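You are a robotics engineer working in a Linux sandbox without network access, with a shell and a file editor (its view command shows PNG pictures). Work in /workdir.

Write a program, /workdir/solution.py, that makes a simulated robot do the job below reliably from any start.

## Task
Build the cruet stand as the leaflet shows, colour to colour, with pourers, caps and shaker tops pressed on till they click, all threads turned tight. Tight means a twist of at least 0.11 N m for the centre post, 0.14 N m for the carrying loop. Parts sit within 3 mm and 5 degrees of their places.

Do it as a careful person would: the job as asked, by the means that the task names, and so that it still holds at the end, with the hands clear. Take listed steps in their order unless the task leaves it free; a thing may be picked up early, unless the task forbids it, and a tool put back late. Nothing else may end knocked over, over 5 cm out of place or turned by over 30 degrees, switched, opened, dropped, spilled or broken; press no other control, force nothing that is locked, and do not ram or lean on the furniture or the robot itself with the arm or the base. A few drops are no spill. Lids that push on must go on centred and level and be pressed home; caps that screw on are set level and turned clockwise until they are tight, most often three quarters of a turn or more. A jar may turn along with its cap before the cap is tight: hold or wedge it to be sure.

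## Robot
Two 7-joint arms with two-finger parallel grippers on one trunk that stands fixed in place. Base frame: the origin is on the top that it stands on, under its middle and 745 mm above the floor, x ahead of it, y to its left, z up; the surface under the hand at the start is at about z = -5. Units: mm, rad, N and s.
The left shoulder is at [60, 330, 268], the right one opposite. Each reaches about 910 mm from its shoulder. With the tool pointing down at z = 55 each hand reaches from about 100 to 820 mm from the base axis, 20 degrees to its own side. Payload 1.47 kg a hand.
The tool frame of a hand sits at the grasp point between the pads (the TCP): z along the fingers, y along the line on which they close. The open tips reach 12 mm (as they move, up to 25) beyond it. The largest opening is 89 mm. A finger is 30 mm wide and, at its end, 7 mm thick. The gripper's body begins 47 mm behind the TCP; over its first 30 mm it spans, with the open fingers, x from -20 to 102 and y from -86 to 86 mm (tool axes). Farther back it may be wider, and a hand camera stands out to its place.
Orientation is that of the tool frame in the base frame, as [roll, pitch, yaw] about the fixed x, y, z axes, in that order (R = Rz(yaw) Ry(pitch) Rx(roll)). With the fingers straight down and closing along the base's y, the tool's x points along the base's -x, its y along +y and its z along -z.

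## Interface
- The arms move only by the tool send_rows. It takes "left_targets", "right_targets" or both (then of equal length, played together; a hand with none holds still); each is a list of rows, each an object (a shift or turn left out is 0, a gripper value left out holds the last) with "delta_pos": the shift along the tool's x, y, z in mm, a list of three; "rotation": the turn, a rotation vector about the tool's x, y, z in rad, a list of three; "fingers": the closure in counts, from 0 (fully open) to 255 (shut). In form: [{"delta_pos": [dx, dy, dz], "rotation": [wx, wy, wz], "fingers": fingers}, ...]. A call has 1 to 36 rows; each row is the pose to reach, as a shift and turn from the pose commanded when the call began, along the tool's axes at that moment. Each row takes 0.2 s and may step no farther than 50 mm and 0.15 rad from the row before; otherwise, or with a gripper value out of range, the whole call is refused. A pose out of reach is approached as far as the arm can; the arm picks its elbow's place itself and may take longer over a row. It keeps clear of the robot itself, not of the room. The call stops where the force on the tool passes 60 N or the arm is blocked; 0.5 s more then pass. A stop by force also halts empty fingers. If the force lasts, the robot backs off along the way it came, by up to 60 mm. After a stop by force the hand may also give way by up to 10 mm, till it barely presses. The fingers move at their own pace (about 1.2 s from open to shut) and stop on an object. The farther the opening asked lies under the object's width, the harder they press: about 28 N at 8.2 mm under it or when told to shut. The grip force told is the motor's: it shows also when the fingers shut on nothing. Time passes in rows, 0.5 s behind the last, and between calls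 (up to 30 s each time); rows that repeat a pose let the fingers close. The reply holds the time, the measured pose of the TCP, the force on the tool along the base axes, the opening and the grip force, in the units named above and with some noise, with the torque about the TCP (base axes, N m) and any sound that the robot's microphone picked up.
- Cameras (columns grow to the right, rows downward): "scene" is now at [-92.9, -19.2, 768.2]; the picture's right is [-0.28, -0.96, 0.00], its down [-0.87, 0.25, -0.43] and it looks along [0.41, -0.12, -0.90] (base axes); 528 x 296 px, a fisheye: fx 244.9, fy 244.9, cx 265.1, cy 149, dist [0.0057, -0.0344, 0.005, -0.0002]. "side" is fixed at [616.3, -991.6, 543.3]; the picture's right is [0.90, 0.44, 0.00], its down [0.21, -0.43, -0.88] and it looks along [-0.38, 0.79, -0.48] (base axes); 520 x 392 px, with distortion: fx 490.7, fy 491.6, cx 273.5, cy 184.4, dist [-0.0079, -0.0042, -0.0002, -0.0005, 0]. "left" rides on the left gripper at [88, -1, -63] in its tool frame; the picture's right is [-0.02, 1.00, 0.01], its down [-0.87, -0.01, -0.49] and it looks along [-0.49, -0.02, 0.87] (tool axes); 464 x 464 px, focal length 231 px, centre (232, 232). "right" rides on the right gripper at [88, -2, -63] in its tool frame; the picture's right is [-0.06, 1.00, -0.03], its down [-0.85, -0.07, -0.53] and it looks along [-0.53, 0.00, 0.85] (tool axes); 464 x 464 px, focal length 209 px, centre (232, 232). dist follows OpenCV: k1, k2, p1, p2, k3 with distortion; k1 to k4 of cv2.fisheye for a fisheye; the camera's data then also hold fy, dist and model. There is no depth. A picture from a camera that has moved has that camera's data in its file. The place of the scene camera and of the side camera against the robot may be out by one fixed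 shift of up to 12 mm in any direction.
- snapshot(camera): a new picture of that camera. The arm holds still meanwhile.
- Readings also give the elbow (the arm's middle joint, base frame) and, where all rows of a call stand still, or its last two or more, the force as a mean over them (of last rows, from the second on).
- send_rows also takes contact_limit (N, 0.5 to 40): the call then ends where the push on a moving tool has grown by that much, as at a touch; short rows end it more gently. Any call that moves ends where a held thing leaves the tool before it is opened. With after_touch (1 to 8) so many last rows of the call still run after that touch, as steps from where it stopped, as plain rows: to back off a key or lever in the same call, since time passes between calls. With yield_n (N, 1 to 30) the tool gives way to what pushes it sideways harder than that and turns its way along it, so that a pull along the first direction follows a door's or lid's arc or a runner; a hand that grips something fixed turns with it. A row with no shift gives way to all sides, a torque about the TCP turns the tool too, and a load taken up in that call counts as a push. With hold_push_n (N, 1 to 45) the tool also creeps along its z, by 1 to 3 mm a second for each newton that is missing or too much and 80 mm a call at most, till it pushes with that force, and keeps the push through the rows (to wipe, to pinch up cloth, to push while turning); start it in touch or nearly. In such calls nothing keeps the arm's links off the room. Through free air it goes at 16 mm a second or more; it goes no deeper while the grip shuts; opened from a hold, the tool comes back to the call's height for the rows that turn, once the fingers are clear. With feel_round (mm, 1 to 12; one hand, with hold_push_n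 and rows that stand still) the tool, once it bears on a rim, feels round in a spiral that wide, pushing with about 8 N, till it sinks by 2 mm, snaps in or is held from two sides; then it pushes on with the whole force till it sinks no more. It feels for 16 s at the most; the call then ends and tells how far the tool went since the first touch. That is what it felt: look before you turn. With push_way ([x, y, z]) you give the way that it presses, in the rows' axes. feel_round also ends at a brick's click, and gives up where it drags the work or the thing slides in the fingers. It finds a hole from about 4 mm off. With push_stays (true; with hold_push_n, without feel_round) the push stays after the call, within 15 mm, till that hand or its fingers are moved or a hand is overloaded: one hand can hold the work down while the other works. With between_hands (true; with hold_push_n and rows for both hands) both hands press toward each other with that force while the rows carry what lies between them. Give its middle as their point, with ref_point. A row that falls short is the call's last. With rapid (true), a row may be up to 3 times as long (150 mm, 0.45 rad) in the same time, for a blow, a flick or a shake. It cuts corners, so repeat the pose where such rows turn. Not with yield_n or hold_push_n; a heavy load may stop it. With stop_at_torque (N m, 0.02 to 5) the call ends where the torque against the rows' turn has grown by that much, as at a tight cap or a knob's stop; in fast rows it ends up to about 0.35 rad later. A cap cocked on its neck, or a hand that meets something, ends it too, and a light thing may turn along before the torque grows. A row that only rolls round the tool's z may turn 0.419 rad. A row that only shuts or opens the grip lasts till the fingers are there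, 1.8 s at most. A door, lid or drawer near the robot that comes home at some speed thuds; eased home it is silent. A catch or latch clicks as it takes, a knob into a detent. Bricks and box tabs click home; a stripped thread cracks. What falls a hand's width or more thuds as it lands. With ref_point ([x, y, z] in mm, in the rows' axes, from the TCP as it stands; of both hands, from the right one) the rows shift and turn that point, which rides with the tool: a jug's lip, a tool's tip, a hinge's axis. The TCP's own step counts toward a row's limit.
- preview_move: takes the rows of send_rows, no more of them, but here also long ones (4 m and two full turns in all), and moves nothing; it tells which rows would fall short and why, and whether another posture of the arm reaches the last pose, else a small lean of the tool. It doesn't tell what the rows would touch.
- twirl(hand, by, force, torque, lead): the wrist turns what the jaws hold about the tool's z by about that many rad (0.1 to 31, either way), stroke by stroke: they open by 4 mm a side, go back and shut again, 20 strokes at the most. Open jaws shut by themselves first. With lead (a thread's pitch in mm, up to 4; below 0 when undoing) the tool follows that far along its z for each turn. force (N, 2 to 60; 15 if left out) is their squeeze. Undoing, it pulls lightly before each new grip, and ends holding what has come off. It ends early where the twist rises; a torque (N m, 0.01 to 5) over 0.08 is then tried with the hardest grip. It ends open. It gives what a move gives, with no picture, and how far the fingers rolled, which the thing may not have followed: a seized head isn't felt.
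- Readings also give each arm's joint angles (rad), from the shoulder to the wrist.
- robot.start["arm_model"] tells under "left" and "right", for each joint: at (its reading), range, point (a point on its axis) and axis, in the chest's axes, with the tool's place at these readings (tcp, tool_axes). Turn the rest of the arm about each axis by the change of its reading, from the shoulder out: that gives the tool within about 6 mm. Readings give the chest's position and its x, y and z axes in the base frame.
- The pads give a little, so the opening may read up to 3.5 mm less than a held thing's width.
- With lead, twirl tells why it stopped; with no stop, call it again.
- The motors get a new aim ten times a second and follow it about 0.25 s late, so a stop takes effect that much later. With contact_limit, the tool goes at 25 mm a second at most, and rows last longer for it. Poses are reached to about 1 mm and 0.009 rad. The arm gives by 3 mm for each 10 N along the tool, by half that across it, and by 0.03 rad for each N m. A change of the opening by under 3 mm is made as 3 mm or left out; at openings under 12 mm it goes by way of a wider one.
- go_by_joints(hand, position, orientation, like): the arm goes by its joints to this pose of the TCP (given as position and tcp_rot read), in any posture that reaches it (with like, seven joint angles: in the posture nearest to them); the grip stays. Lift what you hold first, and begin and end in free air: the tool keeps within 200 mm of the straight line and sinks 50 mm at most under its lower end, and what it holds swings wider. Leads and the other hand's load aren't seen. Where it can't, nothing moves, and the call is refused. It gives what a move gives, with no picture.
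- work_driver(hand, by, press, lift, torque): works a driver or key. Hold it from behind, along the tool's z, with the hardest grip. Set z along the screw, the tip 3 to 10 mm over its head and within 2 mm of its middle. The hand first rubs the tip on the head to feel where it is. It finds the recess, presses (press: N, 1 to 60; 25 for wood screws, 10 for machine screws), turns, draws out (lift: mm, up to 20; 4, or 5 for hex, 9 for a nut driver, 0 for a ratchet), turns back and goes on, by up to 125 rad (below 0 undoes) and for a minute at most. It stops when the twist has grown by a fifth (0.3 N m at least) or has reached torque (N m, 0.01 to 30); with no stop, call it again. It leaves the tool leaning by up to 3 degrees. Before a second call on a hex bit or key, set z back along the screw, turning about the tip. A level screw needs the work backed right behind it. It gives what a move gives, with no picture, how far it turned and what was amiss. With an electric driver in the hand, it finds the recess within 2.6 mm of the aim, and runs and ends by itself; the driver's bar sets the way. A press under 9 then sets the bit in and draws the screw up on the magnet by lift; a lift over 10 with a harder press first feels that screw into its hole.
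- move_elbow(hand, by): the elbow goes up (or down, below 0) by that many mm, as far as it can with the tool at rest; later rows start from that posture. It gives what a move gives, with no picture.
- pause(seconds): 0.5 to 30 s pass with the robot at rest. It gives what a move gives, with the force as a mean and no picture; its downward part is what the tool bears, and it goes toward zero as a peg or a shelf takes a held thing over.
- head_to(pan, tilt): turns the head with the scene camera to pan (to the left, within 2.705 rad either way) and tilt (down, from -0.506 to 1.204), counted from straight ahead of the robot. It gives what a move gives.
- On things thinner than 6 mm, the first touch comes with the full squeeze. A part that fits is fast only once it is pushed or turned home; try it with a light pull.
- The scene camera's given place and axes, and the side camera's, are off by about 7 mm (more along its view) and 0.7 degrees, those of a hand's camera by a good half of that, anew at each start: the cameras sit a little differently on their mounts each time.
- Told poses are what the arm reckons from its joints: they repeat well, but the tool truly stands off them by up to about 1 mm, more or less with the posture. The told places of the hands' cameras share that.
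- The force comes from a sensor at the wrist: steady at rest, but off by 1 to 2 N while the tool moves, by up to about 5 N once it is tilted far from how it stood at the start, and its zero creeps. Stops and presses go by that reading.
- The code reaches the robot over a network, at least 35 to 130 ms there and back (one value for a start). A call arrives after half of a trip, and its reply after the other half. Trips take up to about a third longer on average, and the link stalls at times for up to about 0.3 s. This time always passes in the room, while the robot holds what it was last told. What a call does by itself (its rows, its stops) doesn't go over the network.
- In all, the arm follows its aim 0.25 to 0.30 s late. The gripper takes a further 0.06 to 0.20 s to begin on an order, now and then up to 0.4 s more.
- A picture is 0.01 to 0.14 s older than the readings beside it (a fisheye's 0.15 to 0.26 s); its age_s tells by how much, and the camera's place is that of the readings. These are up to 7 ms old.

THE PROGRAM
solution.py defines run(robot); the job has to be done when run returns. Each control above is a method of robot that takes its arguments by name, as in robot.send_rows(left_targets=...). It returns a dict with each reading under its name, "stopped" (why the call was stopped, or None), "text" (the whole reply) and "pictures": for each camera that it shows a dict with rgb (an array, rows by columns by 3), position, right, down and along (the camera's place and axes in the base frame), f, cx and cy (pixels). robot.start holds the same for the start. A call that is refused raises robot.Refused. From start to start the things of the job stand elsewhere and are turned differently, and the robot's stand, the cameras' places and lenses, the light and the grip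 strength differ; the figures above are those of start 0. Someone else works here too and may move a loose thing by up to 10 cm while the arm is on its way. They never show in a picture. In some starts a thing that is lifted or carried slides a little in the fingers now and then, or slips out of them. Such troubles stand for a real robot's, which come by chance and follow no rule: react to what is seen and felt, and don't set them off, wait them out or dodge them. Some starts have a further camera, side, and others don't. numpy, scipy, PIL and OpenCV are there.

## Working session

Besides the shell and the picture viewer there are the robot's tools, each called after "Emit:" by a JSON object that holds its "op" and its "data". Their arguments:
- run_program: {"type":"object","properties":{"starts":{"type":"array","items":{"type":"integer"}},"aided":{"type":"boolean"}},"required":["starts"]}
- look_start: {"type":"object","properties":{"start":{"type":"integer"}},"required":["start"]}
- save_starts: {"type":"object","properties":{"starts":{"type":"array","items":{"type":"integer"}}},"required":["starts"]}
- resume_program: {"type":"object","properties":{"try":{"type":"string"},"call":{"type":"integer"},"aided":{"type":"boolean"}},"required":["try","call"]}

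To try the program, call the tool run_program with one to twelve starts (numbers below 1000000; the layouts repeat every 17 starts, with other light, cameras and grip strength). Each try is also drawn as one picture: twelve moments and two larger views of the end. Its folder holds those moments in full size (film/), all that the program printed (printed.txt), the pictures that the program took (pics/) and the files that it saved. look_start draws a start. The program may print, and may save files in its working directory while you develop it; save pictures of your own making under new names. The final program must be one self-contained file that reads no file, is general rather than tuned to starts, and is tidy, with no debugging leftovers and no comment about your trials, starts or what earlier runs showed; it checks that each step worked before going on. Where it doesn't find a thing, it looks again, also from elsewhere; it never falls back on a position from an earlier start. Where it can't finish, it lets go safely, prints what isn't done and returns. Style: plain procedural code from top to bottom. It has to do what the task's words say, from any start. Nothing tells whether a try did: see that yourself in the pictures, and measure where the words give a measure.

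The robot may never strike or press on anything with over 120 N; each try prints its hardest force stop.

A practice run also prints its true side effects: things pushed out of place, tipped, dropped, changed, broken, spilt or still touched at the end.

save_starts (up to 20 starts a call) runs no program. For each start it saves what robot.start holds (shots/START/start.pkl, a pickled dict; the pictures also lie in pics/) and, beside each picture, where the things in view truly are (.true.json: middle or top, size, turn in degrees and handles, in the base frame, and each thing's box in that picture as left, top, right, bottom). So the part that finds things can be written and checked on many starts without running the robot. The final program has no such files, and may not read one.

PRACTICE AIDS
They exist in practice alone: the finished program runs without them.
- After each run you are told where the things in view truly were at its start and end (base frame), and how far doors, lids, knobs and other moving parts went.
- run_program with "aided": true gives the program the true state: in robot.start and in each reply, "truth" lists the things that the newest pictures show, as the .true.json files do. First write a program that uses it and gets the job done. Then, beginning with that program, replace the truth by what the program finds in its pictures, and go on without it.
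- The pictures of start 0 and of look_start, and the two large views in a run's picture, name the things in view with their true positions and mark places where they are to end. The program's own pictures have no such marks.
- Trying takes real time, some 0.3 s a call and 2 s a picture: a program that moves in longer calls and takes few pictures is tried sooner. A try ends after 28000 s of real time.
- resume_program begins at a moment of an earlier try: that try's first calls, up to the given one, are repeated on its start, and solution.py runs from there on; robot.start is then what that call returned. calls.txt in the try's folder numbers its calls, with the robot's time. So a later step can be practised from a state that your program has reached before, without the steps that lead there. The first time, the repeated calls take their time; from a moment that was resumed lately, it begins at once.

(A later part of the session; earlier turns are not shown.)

```bash
cd /workdir/dev; cat build.sh final.sh; cat p1_head.py p9_run.py
```

```text
#!/bin/bash
# build.sh [last part]: concatenates the parts into ../solution.py
cd /workdir/dev
cat p1_head.py devlog.py p[2-8]_*.py > ../solution.py
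printf '\n\n' >> ../solution.py
cat ${1:-p9_run.py} >> ../solution.py
python names.py ../solution.py
#!/bin/bash
# final.sh: the program without its DEV lines -> ../solution.py
cd /workdir/dev
(cat p1_head.py p[2-8]_*.py; printf '\n\n'; cat p9_run.py) | grep -v '# DEV$' | python -c "
import sys,re
sys.stdout.write(re.sub(r'\n{4,}','\n\n\n',sys.stdin.read()))" > ../solution.py
python names.py ../solution.py; python -m py_compile ../solution.py; wc -l ../solution.py; grep -n "log(\|DEV\|note" ../solution.py
"""Builds the cruet stand in the leaflet's order.

The hand cameras find the parts and are calibrated on the wells of the base. Each part is measured
from close by, taken with a grip that also suits its place, set there by touch, and then checked.
Lengths are in mm, angles in rad and forces in N; places are in the robot's base frame.
"""
from functools import lru_cache

import cv2
import numpy as np
from scipy.sparse.csgraph import dijkstra
from scipy.spatial.transform import Rotation as Rot

HANDS = ('left', 'right')
UP = np.array([0.0, 0.0, 1.0])

# All that is known in this run: the robot, its last readings, the parts and what stands around.
W = {}


def unit(v):
    v = np.asarray(v, float)
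    return v / (np.linalg.norm(v, axis=-1, keepdims=True) + 1e-12)


def turn(axis, angle):
    return Rot.from_rotvec(unit(axis) * angle).as_matrix()


def heading(angle):
    return np.array([np.cos(angle), np.sin(angle), 0.0])


def bearing(v):
    return np.arctan2(v[1], v[0])


def wrap(angle):
    return (angle + np.pi) % (2 * np.pi) - np.pi


def tool_axes(yaw, tilt=0.0):
    """Fingers down and the camera on the side of yaw; a tilt over 0 raises the camera's side."""
    return turn(UP, yaw) @ turn([0, 1, 0], -tilt) @ np.diag([1.0, -1.0, -1.0])
# ---------------------------------------------------------------- the job

def move_aside(hand, name, most):
    """Moves a part to a free spot. False if there is no grip for that which costs less than most."""
    for rest, count in ((0, 1), (1, 1), (0, 8), (1, 8))[:2 if np.isfinite(most) else 4]:
        for spare in spare_goals(name, rest, count, most):
            plan = plan_grip(name, hand, spare, 30, True)
            if plan['cost'] < most:
                if take(name, plan):
                    put_down(plan['hand'], spare)
                return True
    return False


def pick(name):
    """Measures a part and takes it; gives the hand. If it lies awkwardly, it is only moved, or else a part that hems it in."""
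    known = name in W['parts'] and 'lost' not in W['parts'][name]
    hand = known and plan_to_seat(name, nearer_hand(middle_of(name)))['hand']
    if not (hand and measure(hand, name)):
        if not find_again(name):
            return None
        hand = nearer_hand(middle_of(name))
    plan = plan_to_seat(name, hand)
    if plan['cost'] > 10 + min(len(W['tried']), 4) and move_aside(hand, name, plan['cost'] - 4):
        return None
    if np.isfinite(plan['cost']):
        return plan['hand'] if take(name, plan) else None
    loose = sorted((np.linalg.norm(middle_of(other) - middle_of(name)), other) for other in W['parts'] if other not in W['mounted'])
    for distance, other in loose[1:4]:
        if distance < 160 and measure(hand, other) and move_aside(hand, other, np.inf):
            break
    return None


def place(hand, name):
    """Sets the held part on its seat and keeps hold of it. If it sits badly in the hand or doesn't go there, it is laid down."""
    if not check_grip(hand):
        put_down(hand, [])
        return False
    goal = bring(hand, seat_goals(name), SEATS[kind_of(name)][1])
    if goal and check_grip(hand) and set_in(hand, *goal):
        p, R = held_pose(hand)
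        W['parts'][name] = dict(p=np.r_[seat_of(name)[:2], p[2]], R=R)
        W['mounted'].append(name)
        W['tried'].clear()
        return True
    if goal:
        slide(hand, W['aim'][hand][0] + 35 * UP, step=15)
    put_down(hand, sum(spare_goals(name, count=3), []) if holds(hand) else [], 60)
    if goal and stack_of(name):
        inspect(hand, stack_of(name)[-1])
    elif goal:
        look_at_stand(hand, name)
    return False


def mount(name):
    """One try at a part: sets it in its place unless it is there, fastens it, and looks at the outcome."""
    kind, hand = kind_of(name), nearer_hand(W['base'][0])
    W['clicked'] = False
    if name not in W['mounted']:
        if 'plate' in W['mounted'] and W['mounted'][-1] in ('sleeve', 'loop'):
            align_plate()
        hand = pick(name)
        if not (hand and place(hand, name)):
            return
    fast = True
    if name in TWISTS:
        fast = screw_on(hand, name)
    elif kind in SMALL:
        fast = press_on(hand, name)
    elif hand in W['held']:
        let_go(hand)
    # A bare neck or spout looks a little like the part that goes on it, so without a click that has to show plainly.
    if inspect(hand, name, 0.37 if kind in SMALL and not fast else 0.25) and fast:
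        W['done'].append(name)


def needed_for(name):
    """The parts that have to be done before a part can go on."""
    if kind_of(name) == 'cap':
        return [colour_of(name) + ' pourer']
    return [carrier_of(name)] if kind_of(name) in SMALL else PARTS[:min(PARTS.index(name), 4)]


def build():
    """Mounts all that is missing, step by step. A part that fails is tried again after the others of its step."""
    for kinds in (('post',), ('plate',), ('sleeve',), ('loop',), BOTTLES, ('pourer',), ('cap',), ('top',)):
        for name in 2 * [name for name in PARTS if kind_of(name) in kinds]:
            for _ in range(6):
                if name not in W['done'] and all(other in W['done'] for other in needed_for(name)):
                    log('==', name, _)  # DEV
                    mount(name)
                if name not in W['parts']:
                    break


def run(robot):
    begin(robot)
    try:
        if survey():
            build()
            log('== review')  # DEV
            for stack in (stack_of(colour) for colour in COLOURS):
                if stack:
                    inspect(nearer_hand(seat_of(stack[-1])), stack[-1])
            build()
    except robot.Refused as refusal:
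        print('The robot refused a move:', refusal)
    for hand in list(W['held']):
        put_down(hand, [])
    for hand in HANDS:
        park(hand)
    undone = [name for name in PARTS if name not in W['done']]
    print('Not done: ' + ', '.join(undone) if undone else 'The cruet stand is built.')
```

```bash
cd /workdir/dev; cat p2_arm.py
```

```text
# ---------------------------------------------------------------- kinematics

def load_arms(start):
    chest = np.array(start['chest position'], float)
    for hand in HANDS:
        model = start['arm_model'][hand]
        axis = unit(model['axis'])
        W['arm'][hand] = dict(
            at=np.array(model['at']), low=np.array(model['range'])[:, 0], high=np.array(model['range'])[:, 1],
            point=np.array(model['point']) + chest, axis=axis, cross=[np.cross(np.eye(3), a) for a in axis],
            tcp=np.array(model['tcp']) + chest, axes=Rot.from_matrix(np.array(model['tool_axes']).T).as_matrix())


def forward(hand, q):
    """For rows of joint angles: the TCP, the tool's axes, and a point and the axis of each joint."""
    arm, q = W['arm'][hand], np.atleast_2d(q)
    R, shift = np.tile(np.eye(3), (len(q), 1, 1)), np.zeros((len(q), 3))
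    points, axes = np.zeros((len(q), 7, 3)), np.zeros((len(q), 7, 3))
    for j in range(7):
        points[:, j] = R @ arm['point'][j] + shift
        axes[:, j] = R @ arm['axis'][j]
        K, angle = arm['cross'][j], (q[:, j] - arm['at'][j])[:, None, None]
        R = R @ (np.eye(3) + np.sin(angle) * K + (1 - np.cos(angle)) * (K @ K))
        shift = points[:, j] - R @ arm['point'][j]
    return R @ arm['tcp'] + shift, R @ arm['axes'], points, axes


EASY_POSTURE = np.array([0, -0.2, 0, 2.1, 0, 1.2, 0])
EASY_WEIGHT = np.array([0.3, 0.6, 0.7, 0.3, 0.45, 0.35, 0.15])


def inverse(hand, p, R, q, steps, relax=0):
    """Joint angles near q for tool poses. The first `relax` steps also draw toward an easy posture."""
    arm, q = W['arm'][hand], np.atleast_2d(q).copy()
    for step in range(steps):
        tcp, axes, points, joint_axes = forward(hand, q)
        error = np.hstack([(p - tcp) / 250, Rot.from_matrix(R @ axes.transpose(0, 2, 1)).as_rotvec()])
        J = np.concatenate([np.cross(joint_axes, tcp[:, None] - points) / 250, joint_axes], 2)
        pull = np.zeros_like(q)
        if step < relax:
            pull = 0.5 * (np.clip(q, arm['low'] + 0.4, arm['high'] - 0.4) - q) + 0.15 * EASY_WEIGHT ** 2 * (EASY_POSTURE - q)
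        rest = error - np.einsum('njk,nj->nk', J, pull)
        dq = pull + (J @ np.linalg.solve(J.transpose(0, 2, 1) @ J + 1e-3 * np.eye(6), rest[:, :, None]))[:, :, 0]
        q += dq / np.maximum(1, np.abs(dq).max(1) / 0.6)[:, None]
        if relax:
            q[:, ::2] = wrap(q[:, ::2])
    return q, (np.linalg.norm(error, axis=1) < 4e-3) & (joint_room(hand, q) > 0.04)


def joint_room(hand, q):
    arm = W['arm'][hand]
    return np.minimum(q - arm['low'], arm['high'] - q).min(-1)


# ---------------------------------------------------------------- clearance

def tip_reach(width):
    """How far the finger tips stand beyond the TCP at an opening."""
    return np.sqrt(55.0 ** 2 - (width / 2 - 9.0) ** 2) - 30.0


def hand_balls(width):
    """Balls (x, y, z, radius) that fill the hand, in its tool frame; those of the fingers come first."""
    tip, balls = tip_reach(width), []
    for side in (-1, 1):
        balls += [(x, side * (width / 2 + 3.5), tip - z, 3.5) for x in (-12, -4, 4, 12) for z in (3, 12, 23, 35)]
        balls += [(x, side * (width / 2 + 9), tip - z, 5) for x in (-5, 5) for z in (18, 32)]
    for side in (-1, 1):
        balls += [(0, side * (width / 2 + 12), tip - 47, 14), (0, side * (width / 2 + 26), tip - 61, 13),
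                  (0, side * (56 + 0.25 * width), -33 - 0.38 * width, 13)]
    for z in (-56, -74, -94, -116, -138):
        back, front = -12 + 0.16 * (z + 56), 21 - 0.08 * (z + 56)
        balls += [(x, y, z, 12) for x in (back, front) for y in (-43, -26, -9, 9, 26, 43)]
        balls += [(4, y, z, 12) for y in ((-43, -26, -9, 9, 26, 43) if z == -56 else (-43, 43))]
    balls += [(x, y, z, 9) for x in (-51, -38) for y in (-16, 0, 16) for z in (-88, -101, -114)]
    balls += [(93, 0, -79, 27), (72, 0, -97, 12), (52, 0, -111, 12), (0, 45, -165, 14), (0, -45, -165, 14)]
    balls += [(0, 0, z, 46) for z in (-165, -200, -235, -268)]
    return np.array(balls, float)


FINGER_BALLS = 40


def arm_balls(points, axes):
    """Balls round the links from the shoulder to the wrist, for rows of joint points and axes."""
    shoulder, upper, elbow, wrist = points[:, 1], points[:, 2], points[:, 3], points[:, 5]
    middles = [shoulder, (shoulder + upper) / 2, (upper + elbow) / 2, elbow + 95 * axes[:, 3]]
    # The forearm bends out to the side, both behind the elbow and before the wrist.
    back = ((elbow - wrist) * axes[:, 4]).sum(1)[:, None] * axes[:, 4]
    middles += [wrist + 0.85 * back + 55 * axes[:, 3], wrist + 0.27 * back + 60 * axes[:, 5], wrist + 60 * axes[:, 5]]
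    middles += [elbow + t * (wrist - elbow) for t in (0.25, 0.5, 0.75, 1.0)]
    return np.stack(middles, 1), np.array([95.0, 85, 105, 55, 60, 50, 50, 100, 85, 70, 68])


def block(middle, half, radius=0.0, axes=np.eye(3)):
    """An obstacle: a box whose edges along its z are rounded by radius, so also a cylinder."""
    return dict(middle=np.array(middle, float), half=np.array(half, float), radius=radius, axes=axes)


def block_distance(b, X):
    d = np.abs((X - b['middle']) @ b['axes']) - b['half']
    x, y, z = d[..., 0], d[..., 1], d[..., 2]
    flat = np.hypot(np.maximum(x, 0), np.maximum(y, 0)) + np.minimum(np.maximum(x, y), 0) - b['radius']
    return np.hypot(np.maximum(flat, 0), np.maximum(z, 0)) + np.minimum(np.maximum(flat, z), 0)


def gaps(X, radii, blocks):
    """The free space round each ball, up to 40 mm."""
    gap = np.full(X.shape[:-1], 40.0)
    middle = X.mean(-2)
    extent = (np.linalg.norm(X - middle[:, None], axis=-1) + radii).max(-1)
    for b in blocks:
        near = block_distance(b, middle) < extent + 40
        if near.any():
            gap[near] = np.minimum(gap[near], block_distance(b, X[near]) - radii)
    return gap


def tool_gaps(p, R, balls, blocks):
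    return gaps(balls[:, :3] @ R.transpose(0, 2, 1) + p[:, None], balls[:, 3], blocks)


def robot_blocks():
    blocks = [block([0, 0, 30], [0, 0, 45], 56), block([0, 0, 105], [78, 26, 22]), block([-35, 0, 450], [45, 0, 380], 30)]
    for hand in HANDS:
        x, y, z = W['arm'][hand]['point'][0]
        blocks += [block([x, y, z / 2], [0, 0, z / 2], 56), block([x, y, 0], [0, 0, 12], 65)]
    return blocks


def foot_zones():
    """The zones round the feet of its arms into which the robot doesn't let a hand."""
    return [block(W['arm'][hand]['point'][0] * [1, 1, 0] + [17, 0, z], [0, 0, z - 30], radius)
            for hand in HANDS for z, radius in ((66, 68), (115, 49))]


def posture_gaps(hand, q, blocks, other_q):
    """The least free space of an arm's links, and of its hand toward the robot's own arms."""
    tcp, axes, *pivots = forward(hand, q)
    links, radii = arm_balls(*pivots)
    gap = gaps(links[:, 2:], radii[2:], blocks).min(1)
    spine = np.array([[0, 0, 0], [0, 0, -90], [90, 0, -80], [0, 0, -170], [0, 0, -260.0]])
    spine_radii = np.array([45.0, 68, 25, 48, 48])
    own = np.concatenate([links, spine @ axes.transpose(0, 2, 1) + tcp[:, None]], 1)
    radii = np.r_[radii, spine_radii]
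    gap = np.minimum(gap, (np.linalg.norm(own[:, -6:] - own[:, :1], axis=2) - radii[-6:] - 80).min(1))
    tcp, axes, *pivots = forward(other_hand(hand), other_q)
    other = np.vstack([arm_balls(*pivots)[0][0], spine @ axes[0].T + tcp])
    between = np.linalg.norm(own[:, :, None] - other, axis=3) - np.r_[radii[:-5], spine_radii + [20, 20, 40, 20, 20]][:, None] - radii
    return np.minimum(gap, between.min((1, 2)))


# ---------------------------------------------------------------- moving

def other_hand(hand):
    return HANDS[1 - HANDS.index(hand)]


def joints(hand):
    return np.array(W['reply'][hand + '_joint angles'], float)


def opening(hand):
    return W['reply'][hand + '_width']


def force(hand):
    return np.array(W['reply'][hand + '_contact_force'], float)


def tool_pose(hand):
    reply = W['reply']
    return np.array(reply[hand + '_position'], float), Rot.from_euler('xyz', reply[hand + '_tcp_rot']).as_matrix()


def take_reply(hand, reply, aim):
    """Keeps the readings, and the pose that the next rows count from."""
    W['reply'] = reply
    W['clicked'] |= any(line.startswith('heard') and ('snap' in line or 'click' in line) for line in reply['text'].split('\n'))
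    W['aim'][hand] = tool_pose(hand) if aim is None or reply['stopped'] or 'out of reach' in reply['text'] else aim
    log_reply(hand, reply, aim)  # DEV
    return reply


def rows_along(hand, poses, step, swing=0.14):
    """Rows that lead through the poses in straight lines."""
    p0, R0 = W['aim'][hand]
    rows, (p1, R1) = [], (p0, R0)
    for p, R in poses:
        w = Rot.from_matrix(R1.T @ R).as_rotvec()
        count = int(max(1, np.ceil(np.linalg.norm(p - p1) / step), np.ceil(np.linalg.norm(w) / swing)))
        for t in np.arange(1, count + 1) / count:
            rotation = Rot.from_matrix(R0.T @ R1) * Rot.from_rotvec(t * w)
            rows.append(dict(delta_pos=(R0.T @ (p1 + t * (p - p1) - p0)).tolist(), rotation=rotation.as_rotvec().tolist()))
        p1, R1 = p, R
    return rows


def slide(hand, p, R=None, step=40.0, swing=0.14, **options):
    """Moves the tool in a straight line."""
    R = W['aim'][hand][1] if R is None else R
    step = max(step, np.linalg.norm(p - W['aim'][hand][0]) / 35)
    rows = rows_along(hand, [(p, R)], step, swing)
    return take_reply(hand, W['robot'].send_rows(**{hand + '_targets': rows}, **options), (np.array(p), R))


def feel_to(hand, p, R, limit, step=5.0):
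    """Moves the tool in a straight line till it bears on something. Gives how far it stays short."""
    way, short = unit(p - W['aim'][hand][0]), np.inf
    for _ in range(6):
        stopped = slide(hand, p, R, step, contact_limit=limit)['stopped']
        before, short = short, (p - tool_pose(hand)[0]) @ way
        if not stopped or before - short < 1:
            break
    return short


def set_opening(hand, width):
    if abs(opening(hand) - width) < 1.5:
        return
    counts = int(np.clip(round(255 * (1 - width / 89.0)), 0, 255))
    take_reply(hand, W['robot'].send_rows(**{hand + '_targets': [dict(fingers=counts)]}), W['aim'][hand])


def clearance(hand, q, balls, blocks):
    """The free space of an arm and its hand in each of some postures."""
    tcp, axes = forward(hand, q)[:2]
    return np.minimum(tool_gaps(tcp, axes, balls, blocks).min(1), 15 + posture_gaps(hand, q, blocks, joints(other_hand(hand))))


def leg_cost(hand, q0, q1, balls, blocks, first, last, margin):
    """What a straight way in the joints costs beyond its time. On a route's first and last leg, a gap may open from a narrow end."""
    q = np.linspace(q0, q1, int(np.abs(q1 - q0).max() / 0.04) + 4)
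    gap, opened = clearance(hand, q, balls, blocks), 2.0 * np.arange(len(q)) - 4
    least = np.where(first & (gap > gap[0] + opened) | last & (gap > gap[-1] + opened[::-1]), 40, gap).min()
    tcp = forward(hand, q)[0]
    # A part is carried low where that can be done.
    height = np.maximum(tcp[:, 2] - (200 if hand in W['held'] else 460), 0).sum()
    length = np.linalg.norm(np.diff(tcp, axis=0), axis=1).sum()
    return np.inf if least < margin else 0.4 * max(22 - least, 0) + 3e-4 * height + 0.002 * length


def raised(hand, q):
    """Postures with the elbow up, and with the tool higher up, drawn back, or nearer to the arm's foot as far as the arm can follow."""
    tcp, axes = forward(hand, q)[:2]
    inward = unit((W['arm'][hand]['point'][0] - tcp[0]) * [1, 1, 0])
    found = [np.r_[q[0], -0.6, q[2:]]] if q[1] < -0.9 else []
    for way, steps in ((UP, (70, 140, 210)), (-axes[0, :, 2], (50, 110)), (inward + UP, (100, 200))):
        via = q
        for step in steps:
            via, ok = inverse(hand, tcp + step * way, axes, via, 8)
            if not ok[0] or tcp[0, 2] + step > 470:
                break
            found.append(via[0])
    return found


def midway(hand, q0, q1):
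    """Postures between two others, with the tool at several heights on an arc round the arm's foot."""
    foot, found = W['arm'][hand]['point'][0] * [1, 1, 0], []
    ends = forward(hand, np.array([q0, q1]))[0] - foot
    for t in (0.3, 0.5, 0.7):
        seed = q0 + t * (q1 - q0)
        axes = forward(hand, seed)[1][0]
        radius = max(np.hypot(ends[:, 0], ends[:, 1]) @ [1 - t, t], 290)
        place = foot + radius * heading(np.clip(bearing(ends.T) @ [1 - t, t], -1.1, 1.1))
        upright = Rot.align_vectors([-UP], [axes[:, 2]])[0].as_matrix() @ axes
        places = place + np.tile([180, 260, 380], 2)[:, None] * UP
        q, ok = inverse(hand, places, np.repeat([axes, upright], 3, 0), np.tile(seed, (6, 1)), 14)
        found += list(q[ok])
    return found


def swing_to(hand, q):
    """One straight way in the joints, in pieces short enough for the robot to take it as it is."""
    way = np.linspace(joints(hand), q, 21)
    tcp, axes = forward(hand, way)[:2]
    bulge = np.linalg.norm(tcp - np.linspace(tcp[0], tcp[-1], 21), axis=1).max()
    tips_load = hand in W['held'] and (axes[:, 2] @ axes[0, 2]).min() < np.cos(0.65)
    if bulge > 150 or tips_load or tcp[:, 2].min() < min(tcp[0, 2], tcp[-1, 2]) - 35:
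        return swing_to(hand, way[10]) and swing_to(hand, q)
    try:
        reply = W['robot'].go_by_joints(hand=hand, position=tcp[-1].tolist(), like=q.tolist(),
                                        orientation=Rot.from_matrix(axes[-1]).as_euler('xyz').tolist())
    except W['robot'].Refused:
        log('refused', hand, q, joints(hand), _sys.exc_info()[1])  # DEV
        return False
    W['trail'][hand] = [way[0]] + W['trail'][hand][:5]
    return not take_reply(hand, reply, (tcp[-1], axes[-1]))['stopped']


def travel(hand, q):
    """Takes the arm to a posture on the cheapest route that keeps it, and what it holds, clear of all else."""
    blocks, q0 = obstacles(), joints(hand)
    balls = np.vstack([hand_balls(opening(hand)), held_balls(hand)])
    rest = np.r_[W['park'][hand][:6], (q0[6] + q[6]) / 2]
    vias = np.array(raised(hand, q0) + raised(hand, q) + midway(hand, q0, q) + [rest])
    nodes = np.vstack([q0, q, *W['trail'][hand], vias[clearance(hand, vias, balls, blocks) > 5]])
    # The way by which the arm has come needs less of a margin.
    margins = np.r_[1, 5, [1] * len(W['trail'][hand]), [5] * len(vias)]
    time = np.abs(nodes[:, None] - nodes).max(2) + 0.7
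    extra = np.full(time.shape, np.nan)
    while True:
        # A leg is only checked once it lies on the best route so far.
        before, route = dijkstra(time + np.where(np.isnan(extra), 1.5, extra), indices=0, return_predecessors=True)[1], [1]
        while before[route[0]] >= 0:
            route.insert(0, before[route[0]])
        if route[0] != 0:
            log('no route', hand, q0, q)  # DEV
            return False
        unchecked = [(a, b) for a, b in zip(route, route[1:]) if np.isnan(extra[a, b])]
        if not unchecked:
            return all(swing_to(hand, nodes[k]) for k in route[1:])
        a, b = unchecked[0] if unchecked[-1][1] != 1 else unchecked[-1]
        extra[a, b] = extra[b, a] = leg_cost(hand, nodes[a], nodes[b], balls, blocks, a == 0, b == 1, margins[[a, b]].max())


def choose_parks(y):
    """Postures in which the hands wait, high up and out of the way of work at y."""
    for hand in HANDS:
        x, side, _ = W['arm'][hand]['point'][0]
        place = np.array([x, side, 450]) + 280 * heading(np.clip(y / 300, -0.6, 0.6) * (y * side > 0))
        W['park'][hand] = inverse(hand, place, tool_axes(0), EASY_POSTURE, 30, relax=20)[0][0]


def edge_up(hand, highest):
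    """Raises, by touch, a hand that is too hemmed in for any route."""
    p, R = W['aim'][hand]
    return p[2] < highest and feel_to(hand, p + 60 * UP, R, 8) < 50


def park(hand):
    q = np.r_[W['park'][hand][:6], np.clip(joints(hand)[6], -2, 2)]
    return np.abs(joints(hand) - q)[:6].max() < 0.05 or travel(hand, q) or edge_up(hand, 350) and travel(hand, q)


def find_postures(hand, p, R, blocks, coming_from):
    """For paths of tool poses (paths x poses): the best joint angles at the first pose, and their cost.

    The cost is infinite where the arm can't follow a path."""
    count, length = p.shape[:2]
    wrist = p[:, -1] - 247 * R[:, -1, :, 2] - W['arm'][hand]['point'][0]
    toward = np.arctan2(wrist[:, 1], wrist[:, 0]) * W['arm'][hand]['axis'][0, 2]
    seeds = np.array([[0, -0.2, 0, 2.1, 0, 1.2, 0], [0.8, -0.5, -0.8, 2.4, -0.6, 1.2, 0], [-0.8, -0.5, 0.8, 2.4, 0.6, 1.2, 0],
                      [0, 0.2, 0, 2.1, 2.0, 0.6, -2], [0, 0.2, 0, 2.1, -2.0, 0.6, 2]])
    index = np.repeat(np.arange(count), len(seeds))
    q = np.tile(seeds, (count, 1))
    q[:, 0] += toward[index]
    q, ok = inverse(hand, p[index, -1], R[index, -1], q, 24, relax=19)
    cost = np.zeros(len(q))
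    for k in range(length - 1, -1, -1):
        q, index, cost = q[ok], index[ok], cost[ok]
        if not len(q):
            return np.zeros((count, 7)), np.full(count, np.inf)
        before = q
        q, ok = inverse(hand, p[index, k], R[index, k], q, 6)
        gap = posture_gaps(hand, q, blocks, W['park'][other_hand(hand)])
        ok &= (gap > 0) & (np.abs(q - before)[:, :6].max(1) < 0.7)
        strain = (((q - EASY_POSTURE) * EASY_WEIGHT) ** 2).sum(1) + 12 * np.maximum(0.3 - joint_room(hand, q), 0) + 3 * (q[:, 5] < 0.1)
        cost = np.maximum(cost, strain + 0.06 * (40 - gap) + 8 * np.maximum(0.7 - q[:, 3], 0) + 20 * np.maximum(q[:, 3] - 2.85, 0))
    cost = np.where(ok, cost + 0.3 * (np.abs(q - coming_from) * [1, 1, 1, 1, 2, 2, 1]).max(1), np.inf)
    best_q, best = np.zeros((count, 7)), np.full(count, np.inf)
    order = np.argsort(-cost)
    best_q[index[order]], best[index[order]] = q[order], cost[order]
    return best_q, best


def begin(robot):
    W.clear()
    W.update(robot=robot, reply=robot.start, arm={}, aim={}, park={}, held={}, parts={}, mounted=[], done=[], leaflet=[], cloth=[],
             unseen=[], tried=[], clicked=False, mount={hand: np.zeros(6) for hand in HANDS}, trail={hand: [] for hand in HANDS})
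    load_arms(robot.start)
    for hand in HANDS:
        W['aim'][hand] = tool_pose(hand)
    choose_parks(0)
```

```bash
cd /workdir/dev; cat p5_parts.py
```

```text
# ---------------------------------------------------------------- the parts

# The wells, counterclockwise round the base. The first lies 30 degrees left of the board's x.
COLOURS = ('blue', 'black', 'orange', 'green', 'yellow', 'red')
CRUETS, SHAKERS = ('black', 'yellow', 'blue', 'red'), ('orange', 'green')
WELLS = {colour: 60 * heading(np.radians(30 + 60 * k)) for k, colour in enumerate(COLOURS)}
BOTTLES, SMALL = ('cruet', 'shaker'), ('pourer', 'cap', 'top')
LYING, OVER = np.pi / 2, np.pi

# Each kind stands on z = 0 of its own frame. middle: the height of the point that it is sought by;
# rests: its tilt, and that point's height over the ground, in the ways that it can rest;
# paint: the radius and the heights at which it shows its colour; period: the turn after which it looks the same.
KINDS = dict(
    base=dict(shape=[tube(0, 25.4, 0.6, at=WELLS[colour] - 0.6 * UP) for colour in HUES], middle=0, period=2 * np.pi),
    plate=dict(shape=[tube(6.5, 14, 12)] + [tube(21.5, 25.5, 3.5, at=at) for at in WELLS.values()],
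               radius=85.5, height=12, middle=6, rests=[(0, 14), (0, 7)], period=np.pi / 3, bulk=[(85.5, 0, 4), (14, 4, 12)]),
    cruet=dict(shape=[solid([(0, 0), (19.7, 0), (19.7, 74), (10.5, 88), (10.5, 102), (7.5, 102), (7.5, 88), (0, 88)])],
               radius=20, height=102, middle=70, rests=[(0, 70), (LYING, 20)], paint=(20, 40, 58),
               bulk=[(20, 0, 77), (15.5, 77, 85), (10.5, 85, 102)]),
    shaker=dict(shape=[solid([(0, 0), (20, 0), (20, 67), (17.5, 70), (17.5, 78), (13.5, 78), (13.5, 68), (0, 68)])],
                radius=20, height=78, middle=65, rests=[(0, 65), (LYING, 20)], paint=(20, 38, 57)),
    top=dict(shape=[solid([(0, 9), (18, 9), (18, 0), (21.3, 0), (21.3, 11), (18.5, 13), (0, 13)])],
             radius=21.3, height=13, middle=6.5, rests=[(0, 6.5), (LYING, 21.3), (OVER, 6.5)], paint=(12, 13, 13)),
    loop=dict(shape=[tube(0, 13, 14), solid([(18 + 2.4 * np.cos(a), 2.4 + 2.4 * np.sin(a)) for a in np.arange(8) * np.pi / 4],
                                           at=(-2.4, 0, 34.5), axis=(1, 0, 0))],
              radius=20.5, height=55, middle=17, rests=[(1.81, 11.2), (0, 17)], period=np.pi, bulk=[(13, 0, 19), (20.5, 19, 55)]),
    post=dict(shape=[solid([(0, 0), (13.5, 0), (13.5, 4), (9, 4), (9, 33), (6, 33), (6, 133), (3, 133), (3, 143), (0, 143)])],
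              radius=13.5, height=143, middle=30, rests=[(0, 30), (1.63, 11.7)], bulk=[(13.5, 0, 4), (9, 4, 33), (6, 33, 143)]),
    sleeve=dict(shape=[tube(6.7, 11.5, 89)], radius=11.5, height=89, middle=80, rests=[(0, 80), (LYING, 11.5)]),
    pourer=dict(shape=[solid([(0, 0), (6, 0), (7, 2), (7, 10), (12.3, 10), (12.3, 20), (3.7, 20), (3.7, 31), (2.3, 39), (0, 39)])],
                radius=12.3, height=39, middle=15, rests=[(LYING, 12.3), (0, 15), (2.056, 13.2), (1.01, 13.1)],
                paint=(10, 14, 16), bulk=[(7, 0, 10), (12.3, 10, 20), (4, 20, 39)]),
    cap=dict(shape=[solid([(0, 19), (4.2, 19), (4.2, 2.5), (6.2, 0), (9.1, 0), (9.35, 21.3), (7.8, 22.8), (0, 22.8)])],
             radius=9.5, height=23, middle=11.5, rests=[(LYING, 9.5), (0, 11.5), (OVER, 11.5)], paint=(8, 8, 15)))

PARTS = ['post', 'plate', 'sleeve', 'loop'] + [f'{colour} {kind}' for kind, colours in (
    ('shaker', SHAKERS), ('cruet', CRUETS), ('pourer', CRUETS), ('cap', CRUETS), ('top', SHAKERS)) for colour in colours]


def kind_of(name):
    return name.split()[-1]


def colour_of(name):
    return name.split()[0]


def middle_of(name):
    part = W['parts'][name]
    return part['p'] + KINDS[kind_of(name)]['middle'] * part['R'][:, 2]


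def part_blocks(name):
    part, kind = W['parts'][name], KINDS[kind_of(name)]
    return [block(part['p'] + (low + high) / 2 * part['R'][:, 2], [0, 0, (high - low) / 2], radius, part['R'])
            for radius, low, high in kind.get('bulk', [(kind['radius'], 0, kind['height'])])]


def part_balls(name):
    """Balls round a part, in its own frame."""
    kind = KINDS[kind_of(name)]
    if name == 'plate':
        return np.array([[*(r * heading(a) + 4 * UP), 12] for r in (40, 76) for a in np.arange(0, 6.2, 17 / r)])
    return np.array([[0, 0, z, kind['radius'] + 2] for z in np.linspace(6, kind['height'] - 6, int(kind['height'] / 12))])


# ---------------------------------------------------------------- the board

BOARD_TOP, BOARD_THICKNESS = -16.6, 8.0


def on_board(X):
    """Points given in the board's frame, whose origin is the base's middle at the height of the wells' rims."""
    p, R = W['board']
    return np.asarray(X, float) @ R.T + p


def board_block(low, high, radius=0.0):
    low, high = np.array(low, float), np.array(high, float)
    return block(on_board((low + high) / 2 + BOARD_TOP * UP), (high - low) / 2, radius, W['board'][1])


def ground(X):
    """The points of the board or of the table under X."""
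    top = W['board'][0][2] + BOARD_TOP
    X = X * [1, 1, 0] + top * UP
    return X - BOARD_THICKNESS * UP * (block_distance(board_block([-132, -451, -8], [234, 451, 0]), X) > 0.5)[..., None]


def grid(middle, half_x, half_y, step):
    x, y = (np.arange(-(half // step), half // step + 1) * step for half in (half_x, half_y))
    return np.stack(np.meshgrid(x, y, 0.0, indexing='ij'), -1)[:, :, 0] + middle


# ---------------------------------------------------------------- finding parts in pictures

@lru_cache(maxsize=None)
def sketch(kind, toward):
    """Some points of a kind's outline as seen from a direction, and second ones a little along its edges."""
    X, T, outer = outline(KINDS[kind]['shape'], KINDS[kind]['middle'] * UP + 280 * unit(toward))
    order = np.r_[np.arange(len(X)), np.flatnonzero(outer)]
    pick = order[np.linspace(0, len(order) - 1, 40 if kind in SMALL else 70).astype(int)]
    return np.stack([X[pick], X[pick] + 0.3 * T[pick]])


def match(kind, middles, R, views):
    """How well a kind's outline lies on the views' edges, for many places of its middle."""
    total, weight = np.zeros(len(middles)), np.full(len(middles), 0.1)
    for view in views:
        toward = (camera(view)[0] - middles) @ R
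        worth = sample(np.maximum(view['clear'], kind in ('base', 'plate')), project(view, middles))
        worth = worth * np.minimum(250 ** 2 / (toward ** 2).sum(1), 2)
        near = worth > 0.25
        if not near.any():
            continue
        toward, spin = unit(toward[near]), 1.0
        if 'period' not in KINDS[kind]:
            spin = np.exp(1j * bearing(toward.T))[:, None, None]
            toward = np.c_[np.hypot(toward[:, 0], toward[:, 1]), 0 * toward[:, 1], toward[:, 2]]
        steps = np.round(toward * (4 if 'period' in KINDS[kind] else 16))
        _, first, which = np.unique(steps @ [1, 40, 1600], return_index=True, return_inverse=True)
        X = np.stack([sketch(kind, tuple(steps[i])) for i in first])[which]
        flat = (X[..., 0] + 1j * X[..., 1]) * spin
        X = np.stack([flat.real, flat.imag, X[..., 2] - KINDS[kind]['middle']], -1)
        pixels = project(view, (X.reshape(-1, 3) @ R.T).reshape(X.shape) + middles[near, None, None])
        dx, dy = np.moveaxis(pixels[:, 1] - pixels[:, 0], -1, 0)
        (cosine, sine), clear = np.moveaxis(sample(view['edges'], pixels[:, 0]), -1, 0), sample(view['clear'], pixels[:, 0])
        total[near] -= worth[near] * (clear * (cosine * (dx * dx - dy * dy) + sine * 2 * dx * dy) / (dx * dx + dy * dy + 1e-12)).mean(1)
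        weight[near] += worth[near] * clear.mean(1)
    return total / weight


def promise(name, X, views):
    """How much the views suggest a part's middle at each point, by colour or by a wealth of edges."""
    total, weight = 0, 0.3
    for view in views:
        pixels = project(view, X)
        worth = sample(view['clear'], pixels) * np.minimum(400 ** 2 / ((X - camera(view)[0]) ** 2).sum(1), 3)
        if kind_of(name) in SMALL:
            cue = cv2.GaussianBlur(likeness(view['albedo'], colour_of(name)), (0, 0), 2.5) * np.sqrt(view['corners'] + 0.01)
        elif kind_of(name) in BOTTLES:
            cue = cv2.GaussianBlur(np.minimum(view['albedo'].min(2), 0.8), (0, 0), 4)
        else:
            cue = view['corners']
        total, weight = total + worth * np.sqrt(sample(cue, pixels).clip(0)), weight + worth
    return total / weight


def tint(kind, p, R, views):
    """The colour of a part in a pose, with 1 for white."""
    radius, low, high = KINDS[kind]['paint']
    total, weight = np.full(3, 1e-4), 1e-4
    for view in views:
        toward = camera(view)[0] - p - high * R[:, 2]
        side = unit(toward) - (unit(toward) @ R[:, 2]) * R[:, 2]
        ring = p + radius * np.array([turn(R[:, 2], a) @ unit(side) for a in np.linspace(-0.9, 0.9, 7)])
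        pixels = project(view, ring + np.linspace(low, high, 7)[:, None, None] * R[:, 2])
        worth, colours = 1e5 * sample(view['clear'], pixels).min() / (toward @ toward), sample(view['albedo'], pixels)
        if kind in BOTTLES:
            # A label is judged against the white body under it, and by its darker parts, which bear no print.
            below = project(view, ring + 24 * R[:, 2])
            colours = (colours / (sample(view['albedo'], below) + 0.01)).reshape(-1, 3)
            colours = colours[np.argsort(colours.min(1))[:25]]
            worth *= (side @ side) ** 2 * sample(view['clear'], below).min()
        total, weight = total + worth * np.median(colours.reshape(-1, 3), 0), weight + worth
    return total / weight


def label_colour(kind, rgb):
    """The colour that is nearest to a label's. Red and orange are hard to tell apart, but no kind of bottle has both."""
    hue, saturation, value = cv2.cvtColor(np.float32([[rgb]]), cv2.COLOR_RGB2HSV)[0, 0]
    if kind == 'cruet' and value < 0.58:
        return 'black'
    colours = [colour for colour in HUES if colour != ('red' if kind == 'shaker' else 'orange')]
    return min(colours, key=lambda colour: abs(wrap(np.radians(hue - HUES[colour][0])))) if saturation > 0.15 else None


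def outline_merit(kind, p, R, views):
    return match(kind, p[None] + KINDS[kind]['middle'] * R[:, 2], R, views)[0]


def merit(name, p, R, views):
    """How well the views show a part in a pose, by its outline and its colour."""
    kind, share = kind_of(name), 1.0
    if 'paint' in KINDS[kind]:
        rgb = tint(kind, p, R, views)
        share = 0.4 + 0.6 * min(1, 2 * likeness(rgb, colour_of(name)))
        if kind in BOTTLES and label_colour(kind, rgb) == colour_of(name):
            share = max(share, 0.88)
    return share * outline_merit(kind, p, R, views)


def best_poses(name, middles, axes, views, count):
    """The distinct poses, of all with these middles and axes, in which a part matches best: (merit, p, R)."""
    kind, best = kind_of(name), []
    scores = np.array([match(kind, middles, R, views) for R in axes])
    while len(best) < count and scores.max() > -1:
        k, i = np.unravel_index(scores.argmax(), scores.shape)
        p = middles[i] - KINDS[kind]['middle'] * axes[k][:, 2]
        best.append((merit(name, p, axes[k], views), p, axes[k]))
        scores[:, np.linalg.norm(middles - middles[i], axis=1) < 18] = -1
    return best


def likely_middles(name, middles, views):
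    """Those of many points that are worth matching: for a small part the ones round the peaks of its promise."""
    worth, near = promise(name, middles, views), []
    order = np.argsort(-worth)
    if kind_of(name) not in SMALL:
        return middles[order[:1500]]
    middles = left = middles[order[:4000]]
    while len(left) and len(near) < 16:
        near.append(middles[np.linalg.norm(middles - left[0], axis=1) < 9])
        left = left[np.linalg.norm(left - left[0], axis=1) > 15]
    return np.vstack(near)


def search(name, places, views, count=3, lift=0):
    """The poses in which a part matches best, resting lift over the ground at any of the places: (merit, p, R), best first."""
    kind, info, found = kind_of(name), KINDS[kind_of(name)], []
    views = [without_cloth(view) for view in views] if kind in SMALL else views
    for tilt, height in info['rests']:
        middles = ground(places) + (height + lift) * UP
        middles = likely_middles(name, middles, views) if len(middles) > 400 else middles
        period = 2 * np.pi if np.sin(tilt) > 0.3 else info.get('period', 0.01)
        step = 8 / max(info['radius'], info['middle'], info['height'] - info['middle'], 24)
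        axes = [turn(UP, yaw) @ turn([0, 1, 0], tilt) for yaw in np.linspace(0, period, int(period / step) + 1, endpoint=False)]
        for _, p, R in best_poses(name, middles, axes, views, count):
            near = grid(p + info['middle'] * R[:, 2], 2.4, 2.4, 1.2).reshape(-1, 3)
            found += best_poses(name, near, [turn(UP, k * step / 3) @ R for k in (0, 1, -1)[:len(axes)]], views, 1)
        found.sort(key=lambda f: -f[0])
        if info['height'] > 50 and found[0][0] > 0.4:
            break
    return found[:count]


def block_balls(b):
    """Points whose hull is a block."""
    ring = np.array([heading(a) for a in np.arange(0.2, 6.28, 0.39)])
    X = np.vstack([np.sign(ring) * b['half'] + b['radius'] * ring + z * UP for z in (-b['half'][2], b['half'][2])])
    return np.c_[X @ b['axes'].T + b['middle'], np.full(len(X), 2.0)]


def without(views, blocks):
    """Copies of the views in which the blocks are masked out."""
    views = [dict(view, clear=view['clear'].copy()) for view in views]
    for view in views:
        for b in blocks:
            cover(view, view['clear'], block_balls(b))
    return views


def without_cloth(view):
    """A copy of a view in which the cloth is masked out, since its rim may hang over a small part."""
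    away, (red, green, _) = np.ones_like(view['clear']), cv2.split(view['rgb'])
    for b in W['cloth']:
        cover(view, away, block_balls(dict(b, radius=b['radius'] + 20)))
    if away.all():
        return view
    pale = (away == 0) & (red > 0.85 * green) & (green > 0.55 * np.percentile(green[away == 0], 90))
    core = cv2.erode(cv2.medianBlur(np.uint8(pale), 5), np.ones((13, 13)))
    return dict(view, clear=view['clear'] * (1 - cv2.dilate(core, np.ones((13, 13)))))
```

```bash
cd /workdir/dev; cat p6_survey.py
```

```text
# ---------------------------------------------------------------- what stands around

def ground_blocks():
    """The table and the board, with the board's nests, pegs and strips."""
    blocks = [board_block([-900, -900, -100], [900, 900, -BOARD_THICKNESS]), board_block([-132, -451, -20], [234, 451, 0]),
              board_block([62, 289, 0], [218, 301, 8]), board_block([115, 199, 0], [165, 211, 8])]
    blocks += [board_block([x, y, 0], [x, y, 9], 13) for x, y in ((-75, 255), (-75, 190), (-70, -270), (-70, -335))]
    return blocks + [board_block([x, y, 0], [x, y, 15], 5) for x, y in ((55, -145), (140, 265))]


def standing_blocks(but=()):
    """All that stands on the table or beside it, but for some parts."""
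    held = [grip['name'] for grip in W['held'].values()]
    parts = [b for name in W['parts'] if name not in but and name not in held for b in part_blocks(name)]
    others = W['leaflet'] * ('leaflet' not in but) + W['cloth'] * ('cloth' not in but)
    return robot_blocks() + others + [block(W['base'][0] - 10 * UP, [0, 0, 10], 92)] + parts


def obstacles(but=()):
    if 'board' not in W:
        return robot_blocks() + [block([400, 0, 0], [600, 900, 170])]
    walls = [board_block([-1500, 730, -800], [1500, 900, 1500]), block([-500, 0, 0], [120, 2000, 1500])]
    return ground_blocks() + standing_blocks(but) + foot_zones() + walls + W['unseen']


def held_balls(hand):
    if hand not in W['held']:
        return np.zeros((0, 4))
    grip = W['held'][hand]
    balls = part_balls(grip['name'])
    return np.c_[balls[:, :3] @ grip['R'].T + grip['p'], balls[:, 3]]


# ---------------------------------------------------------------- looking

CAMERA_AT, CAMERA_RAY = np.array([88.0, 0, -63]), np.array([-np.sin(0.35), 0, np.cos(0.35)])


def nearer_hand(X):
    return 'left' if X[1] > 0 else 'right'


def look(hand, target, distance, wish, but=()):
    """A view of a point from about a distance, or None. wish(way to the camera, tool axes) rates the poses."""
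    if not park(other_hand(hand)):
        return None
    R = np.array([tool_axes(yaw, tilt) for tilt in (-0.75, -0.55, -0.35, -0.15, 0.1, 0.35, 0.7, 0.95, 1.15)
                  for yaw in np.arange(12) * np.pi / 6] * 3)
    farther = np.repeat([1, 1.25, 1.6], len(R) // 3)
    way = -R @ CAMERA_RAY
    p = target + distance * farther[:, None] * way - R @ CAMERA_AT
    blocks = obstacles()
    gap = tool_gaps(p, R, np.vstack([hand_balls(89), held_balls(hand), [45, 0, -30, 30], [0, 0, -15, 25]]), blocks).min(1)
    sight = gaps(target + way[:, None] * np.linspace(25, distance, 14)[:, None], np.zeros(14), standing_blocks(but)).min(1)
    cost = wish(way, R) + 5 * (farther - 1) + 0.3 * np.clip(12 - sight, 0, 16) + np.where(gap > 18, 0, np.inf)
    for some in np.array_split(np.argsort(cost)[:np.isfinite(cost).sum()], [30, 100]):
        if len(some):
            q, strain = find_postures(hand, p[some, None], R[some, None], blocks, joints(hand))
            total = cost[some] + strain + 0.4 * np.abs(q - joints(hand)).max(1)
            for k in np.argsort(total)[:3]:
                if np.isfinite(total[k]) and travel(hand, q[k]):
                    set_opening(hand, opening(hand) if hand in W['held'] else 89)
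                    return snap(hand)
    return None


def look_round(hand, target, distance, count, but=(), slant=0.6, views=()):
    """Adds views of a point, each from a new direction, slant off the vertical."""
    views = list(views)
    for _ in range(count):
        had = [unit(camera(view)[0] - target) for view in views]
        view = look(hand, target, distance, lambda way, R: 8 * (np.arccos(way[:, 2].clip(0, 1)) - slant) ** 2
                    + sum(12 * np.maximum(way @ other - 0.6, 0) for other in had), but)
        views += [view] if view else []
    return views


# ---------------------------------------------------------------- the survey

def blend(X, views, cue):
    """The mean over the views of a cue (a function of a view's pixels) at each point."""
    total, weight = 0, 0.3
    for view in views:
        pixels = project(view, X)
        clear = sample(view['clear'], pixels)
        total, weight = total + clear * cue(sample(view['rgb'], pixels) / (2 * np.median(view['rgb'][::8, ::8]))), weight + clear
    return total / weight


def find_base(views):
    """The base's rough pose, from the colours of its wells: (score, p, R)."""
    X, best = grid([380, 0, 18], 400, 600, 4), (0, None, None)
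    maps = {colour: blend(X, views, lambda rgb: likeness(rgb, colour)) for colour in HUES}
    spots = {colour: cv2.GaussianBlur(m, (0, 0), 3) - cv2.GaussianBlur(m, (0, 0), 9) for colour, m in maps.items()}
    for yaw in np.arange(0, 6.28, 0.08):
        R = turn(UP, yaw)
        score = sum(np.sqrt(np.roll(spots[c], -np.round(R @ WELLS[c] / 4)[:2].astype(int), (0, 1)).clip(0)) for c in HUES)
        if score.max() > best[0]:
            best = (score.max(), X.reshape(-1, 3)[score.argmax()], R)
    return best


def fit_wells(p, R, views, reaches, rise=10):
    """Refines the base's pose along with the cameras' mounts. Gives the share of the wells' rims that fits the views."""
    p, R, share = fit(KINDS['base']['shape'], p, R, views, [20, 20, rise, 1e-4, 1e-4, 0.3], 0.1, 1, reaches)
    W['board'] = W['base'] = (p, R)
    log('calibrated', p, np.degrees(bearing(R[:, 0])), share, *[W['mount'][h] * [1, 1, 1, 200, 200, 200] for h in HANDS])  # DEV
    return share


def calibrate():
    """Finds the base, and from many views of it how each camera sits on its hand. Gives those views."""
    views, score = [], 0
    for roll in (1.5, 0.0, -1.5):
        for hand, inward in zip(HANDS, (-roll, roll)) if score < 2.4 else ():
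            q = np.r_[W['park'][hand][:6], inward]
            if travel(hand, q) or park(other_hand(hand)) and travel(hand, q):
                views.append(snap(hand))
                score, p, R = find_base(views)
    log('base', score, p)  # DEV
    if score < 1.8:
        return []
    fit_wells(p, R, views, (5, 4, 3, 2), 3)
    W['unseen'] = [board_block([-250, -700, 0], [400, 700, 150]), board_block([325, -350, 0], [600, 350, 265])]
    choose_parks(p[1])
    for hand in HANDS:
        ahead = bearing(p - W['arm'][hand]['point'][0])
        for yaw, tilt, distance in ((2.1, -0.35, 250), (0.5, -0.35, 250), (0.3, 0.95, 330), (-1.0, 0.35, 270), (-2.1, -0.35, 250)):
            wanted = tool_axes(ahead + yaw, tilt)
            view = look(hand, W['base'][0], distance, lambda way, R: 6 * (3 - (R * wanted).sum((1, 2))))
            views += [view] if view else []
    return views if fit_wells(*W['base'], views, (9, 7, 5, 3, 2, 1.5, 1.5)) > 0.3 else []


def find_leaflet(views):
    """The leaflet leans back behind the board: its sheet, its foot and its strut."""
    slope, foot = turn([0, 1, 0], -np.radians(60)), np.array([243, 0, BOARD_TOP - BOARD_THICKNESS])
    sheet = on_board(grid([70, 0, 0], 60, 480, 4) @ slope.T + foot)
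    pale = blend(sheet, views, lambda rgb: rgb.min(-1) / (rgb.max(-1) + 0.01) * np.minimum(rgb.min(-1), 0.6)).mean(0)
    y = 4 * np.convolve(pale, np.ones(105), 'same').argmax() - 480
    W['leaflet'] = [block(on_board(slope @ [155, y, -10] + foot), [155, 214, 13], 0, W['board'][1] @ slope),
                    board_block([250, y - 214, -8], [450, y + 214, 0]), board_block([380, y - 135, -8], [450, y + 135, 200])]
    log('leaflet', y)  # DEV


def find_cloth(views):
    """A crumpled cloth is a wide patch beside the board that is paler than the table. It is kept as a few cylinders."""
    places, total, weight = on_board(grid([50, -30, BOARD_TOP + 22], 330, 640, 4)), 0, 0.3
    beside = ground(places)[..., 2] < W['board'][0][2] + BOARD_TOP - 1
    W['cloth'] = []
    for view in without(views, standing_blocks()):
        rgb, clear = (sample(view[key], project(view, places)) for key in ('rgb', 'clear'))
        worth = clear * beside * np.minimum(400 ** 2 / ((places - camera(view)[0]) ** 2).sum(-1), 2)
        if (worth > 0.5).sum() > 300:
            red, green, _ = cv2.split(rgb / (np.median(rgb[worth > 0.5], 0) + 1))
            total, weight = total + worth * (red > 1.1 * np.maximum(green, 1)), weight + worth
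    pale = cv2.medianBlur(np.uint8(beside & (total / weight > 0.55)), 7)
    depth = 4 * cv2.distanceTransform(np.pad(pale, 1), cv2.DIST_L2, 5)[1:-1, 1:-1]
    labels = cv2.connectedComponents(np.uint8(depth > 14))[1]
    depth *= (labels == labels.flat[depth.argmax()]) & (depth.max() > 30)
    while depth.max() > 14:
        middle, radius = places.reshape(-1, 3)[depth.argmax()], depth.max()
        W['cloth'].append(block(ground(middle), [0, 0, min(30 + radius, 80)], radius))
        depth *= np.linalg.norm(places - middle, axis=2) + depth > radius + 20
    log('cloth', *[np.r_[((b['middle'] - W['board'][0]) @ W['board'][1])[:2], b['radius']].round() for b in W['cloth']])  # DEV


def free_places(places, but=()):
    places = places.reshape(-1, 3)
    for b in standing_blocks(but):
        places = places[block_distance(b, ground(places) + 10 * UP) > 4]
    return places


def search_between(name, places, views, count):
    """Searches for a part with all masked out that is known already. The sleeve's top, though, may show only against the leaflet."""
    return search(name, free_places(places), without(views, standing_blocks(['leaflet'] * (name == 'sleeve'))), count)


def find_parts(places, views):
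    """Looks for the parts over the places. The plain ones are taken first; what is found is no false match for the next."""
    for least in (0.38, 0.1):
        for kind in ('plate', 'shaker', 'cruet', 'top', 'cap', 'pourer', 'loop', 'post', 'sleeve'):
            for name in (name for name in PARTS if kind_of(name) == kind and name not in W['parts']):
                found = search_between(name, places, views, 6 if kind in BOTTLES else 4)
                score, p, R = found[0]
                log('found', name, score, p, R[:, 2], [round(float(f[0]), 2) for f in found[1:]])  # DEV
                if score > least:
                    W['parts'][name] = dict(p=p, R=R)


def scan_table(slant=0.0):
    """Views of the whole table, from above or, with a slant, from its left or right."""
    views = []
    for x, y in ((150, -220), (170, -450), (-110, -470), (-150, -200), (-150, 200), (-110, 450), (150, 450), (150, 220)):
        target = on_board([x, y, BOARD_TOP])
        for hand in (nearer_hand(target), other_hand(nearer_hand(target))):
            view = look(hand, target, 290, lambda way, R: 20 * (1 - way @ unit([abs(slant) / 3, slant, 1])))
            if view:
                views.append(view)
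                break
    return views


def table_places():
    return on_board(grid([40, -20, 0], 340, 640, 3.5))


def survey():
    """Finds the base, what stands around, and the parts. False if there is no base to be seen."""
    views = calibrate() or calibrate()
    if not views:
        return False
    views += scan_table()
    fit_wells(*W['base'], views, (2, 1.5, 1.5))
    find_leaflet(views)
    find_cloth(views)
    if W['cloth']:
        middle = W['cloth'][0]['middle']
        views += look_round(nearer_hand(middle), middle, 330, 3, ['cloth'], 0.3)
        find_cloth(views)
    find_parts(table_places(), views[2:])
    W['unseen'] = []
    for hand in (other_hand(nearer_hand(W['base'][0])), nearer_hand(W['base'][0])):
        views += look_round(hand, W['base'][0], 140, 2)
    fit_wells(*W['base'], without(views, [b for name in W['parts'] for b in part_blocks(name)]), (3, 2, 1.5, 1.5))
    return True
```

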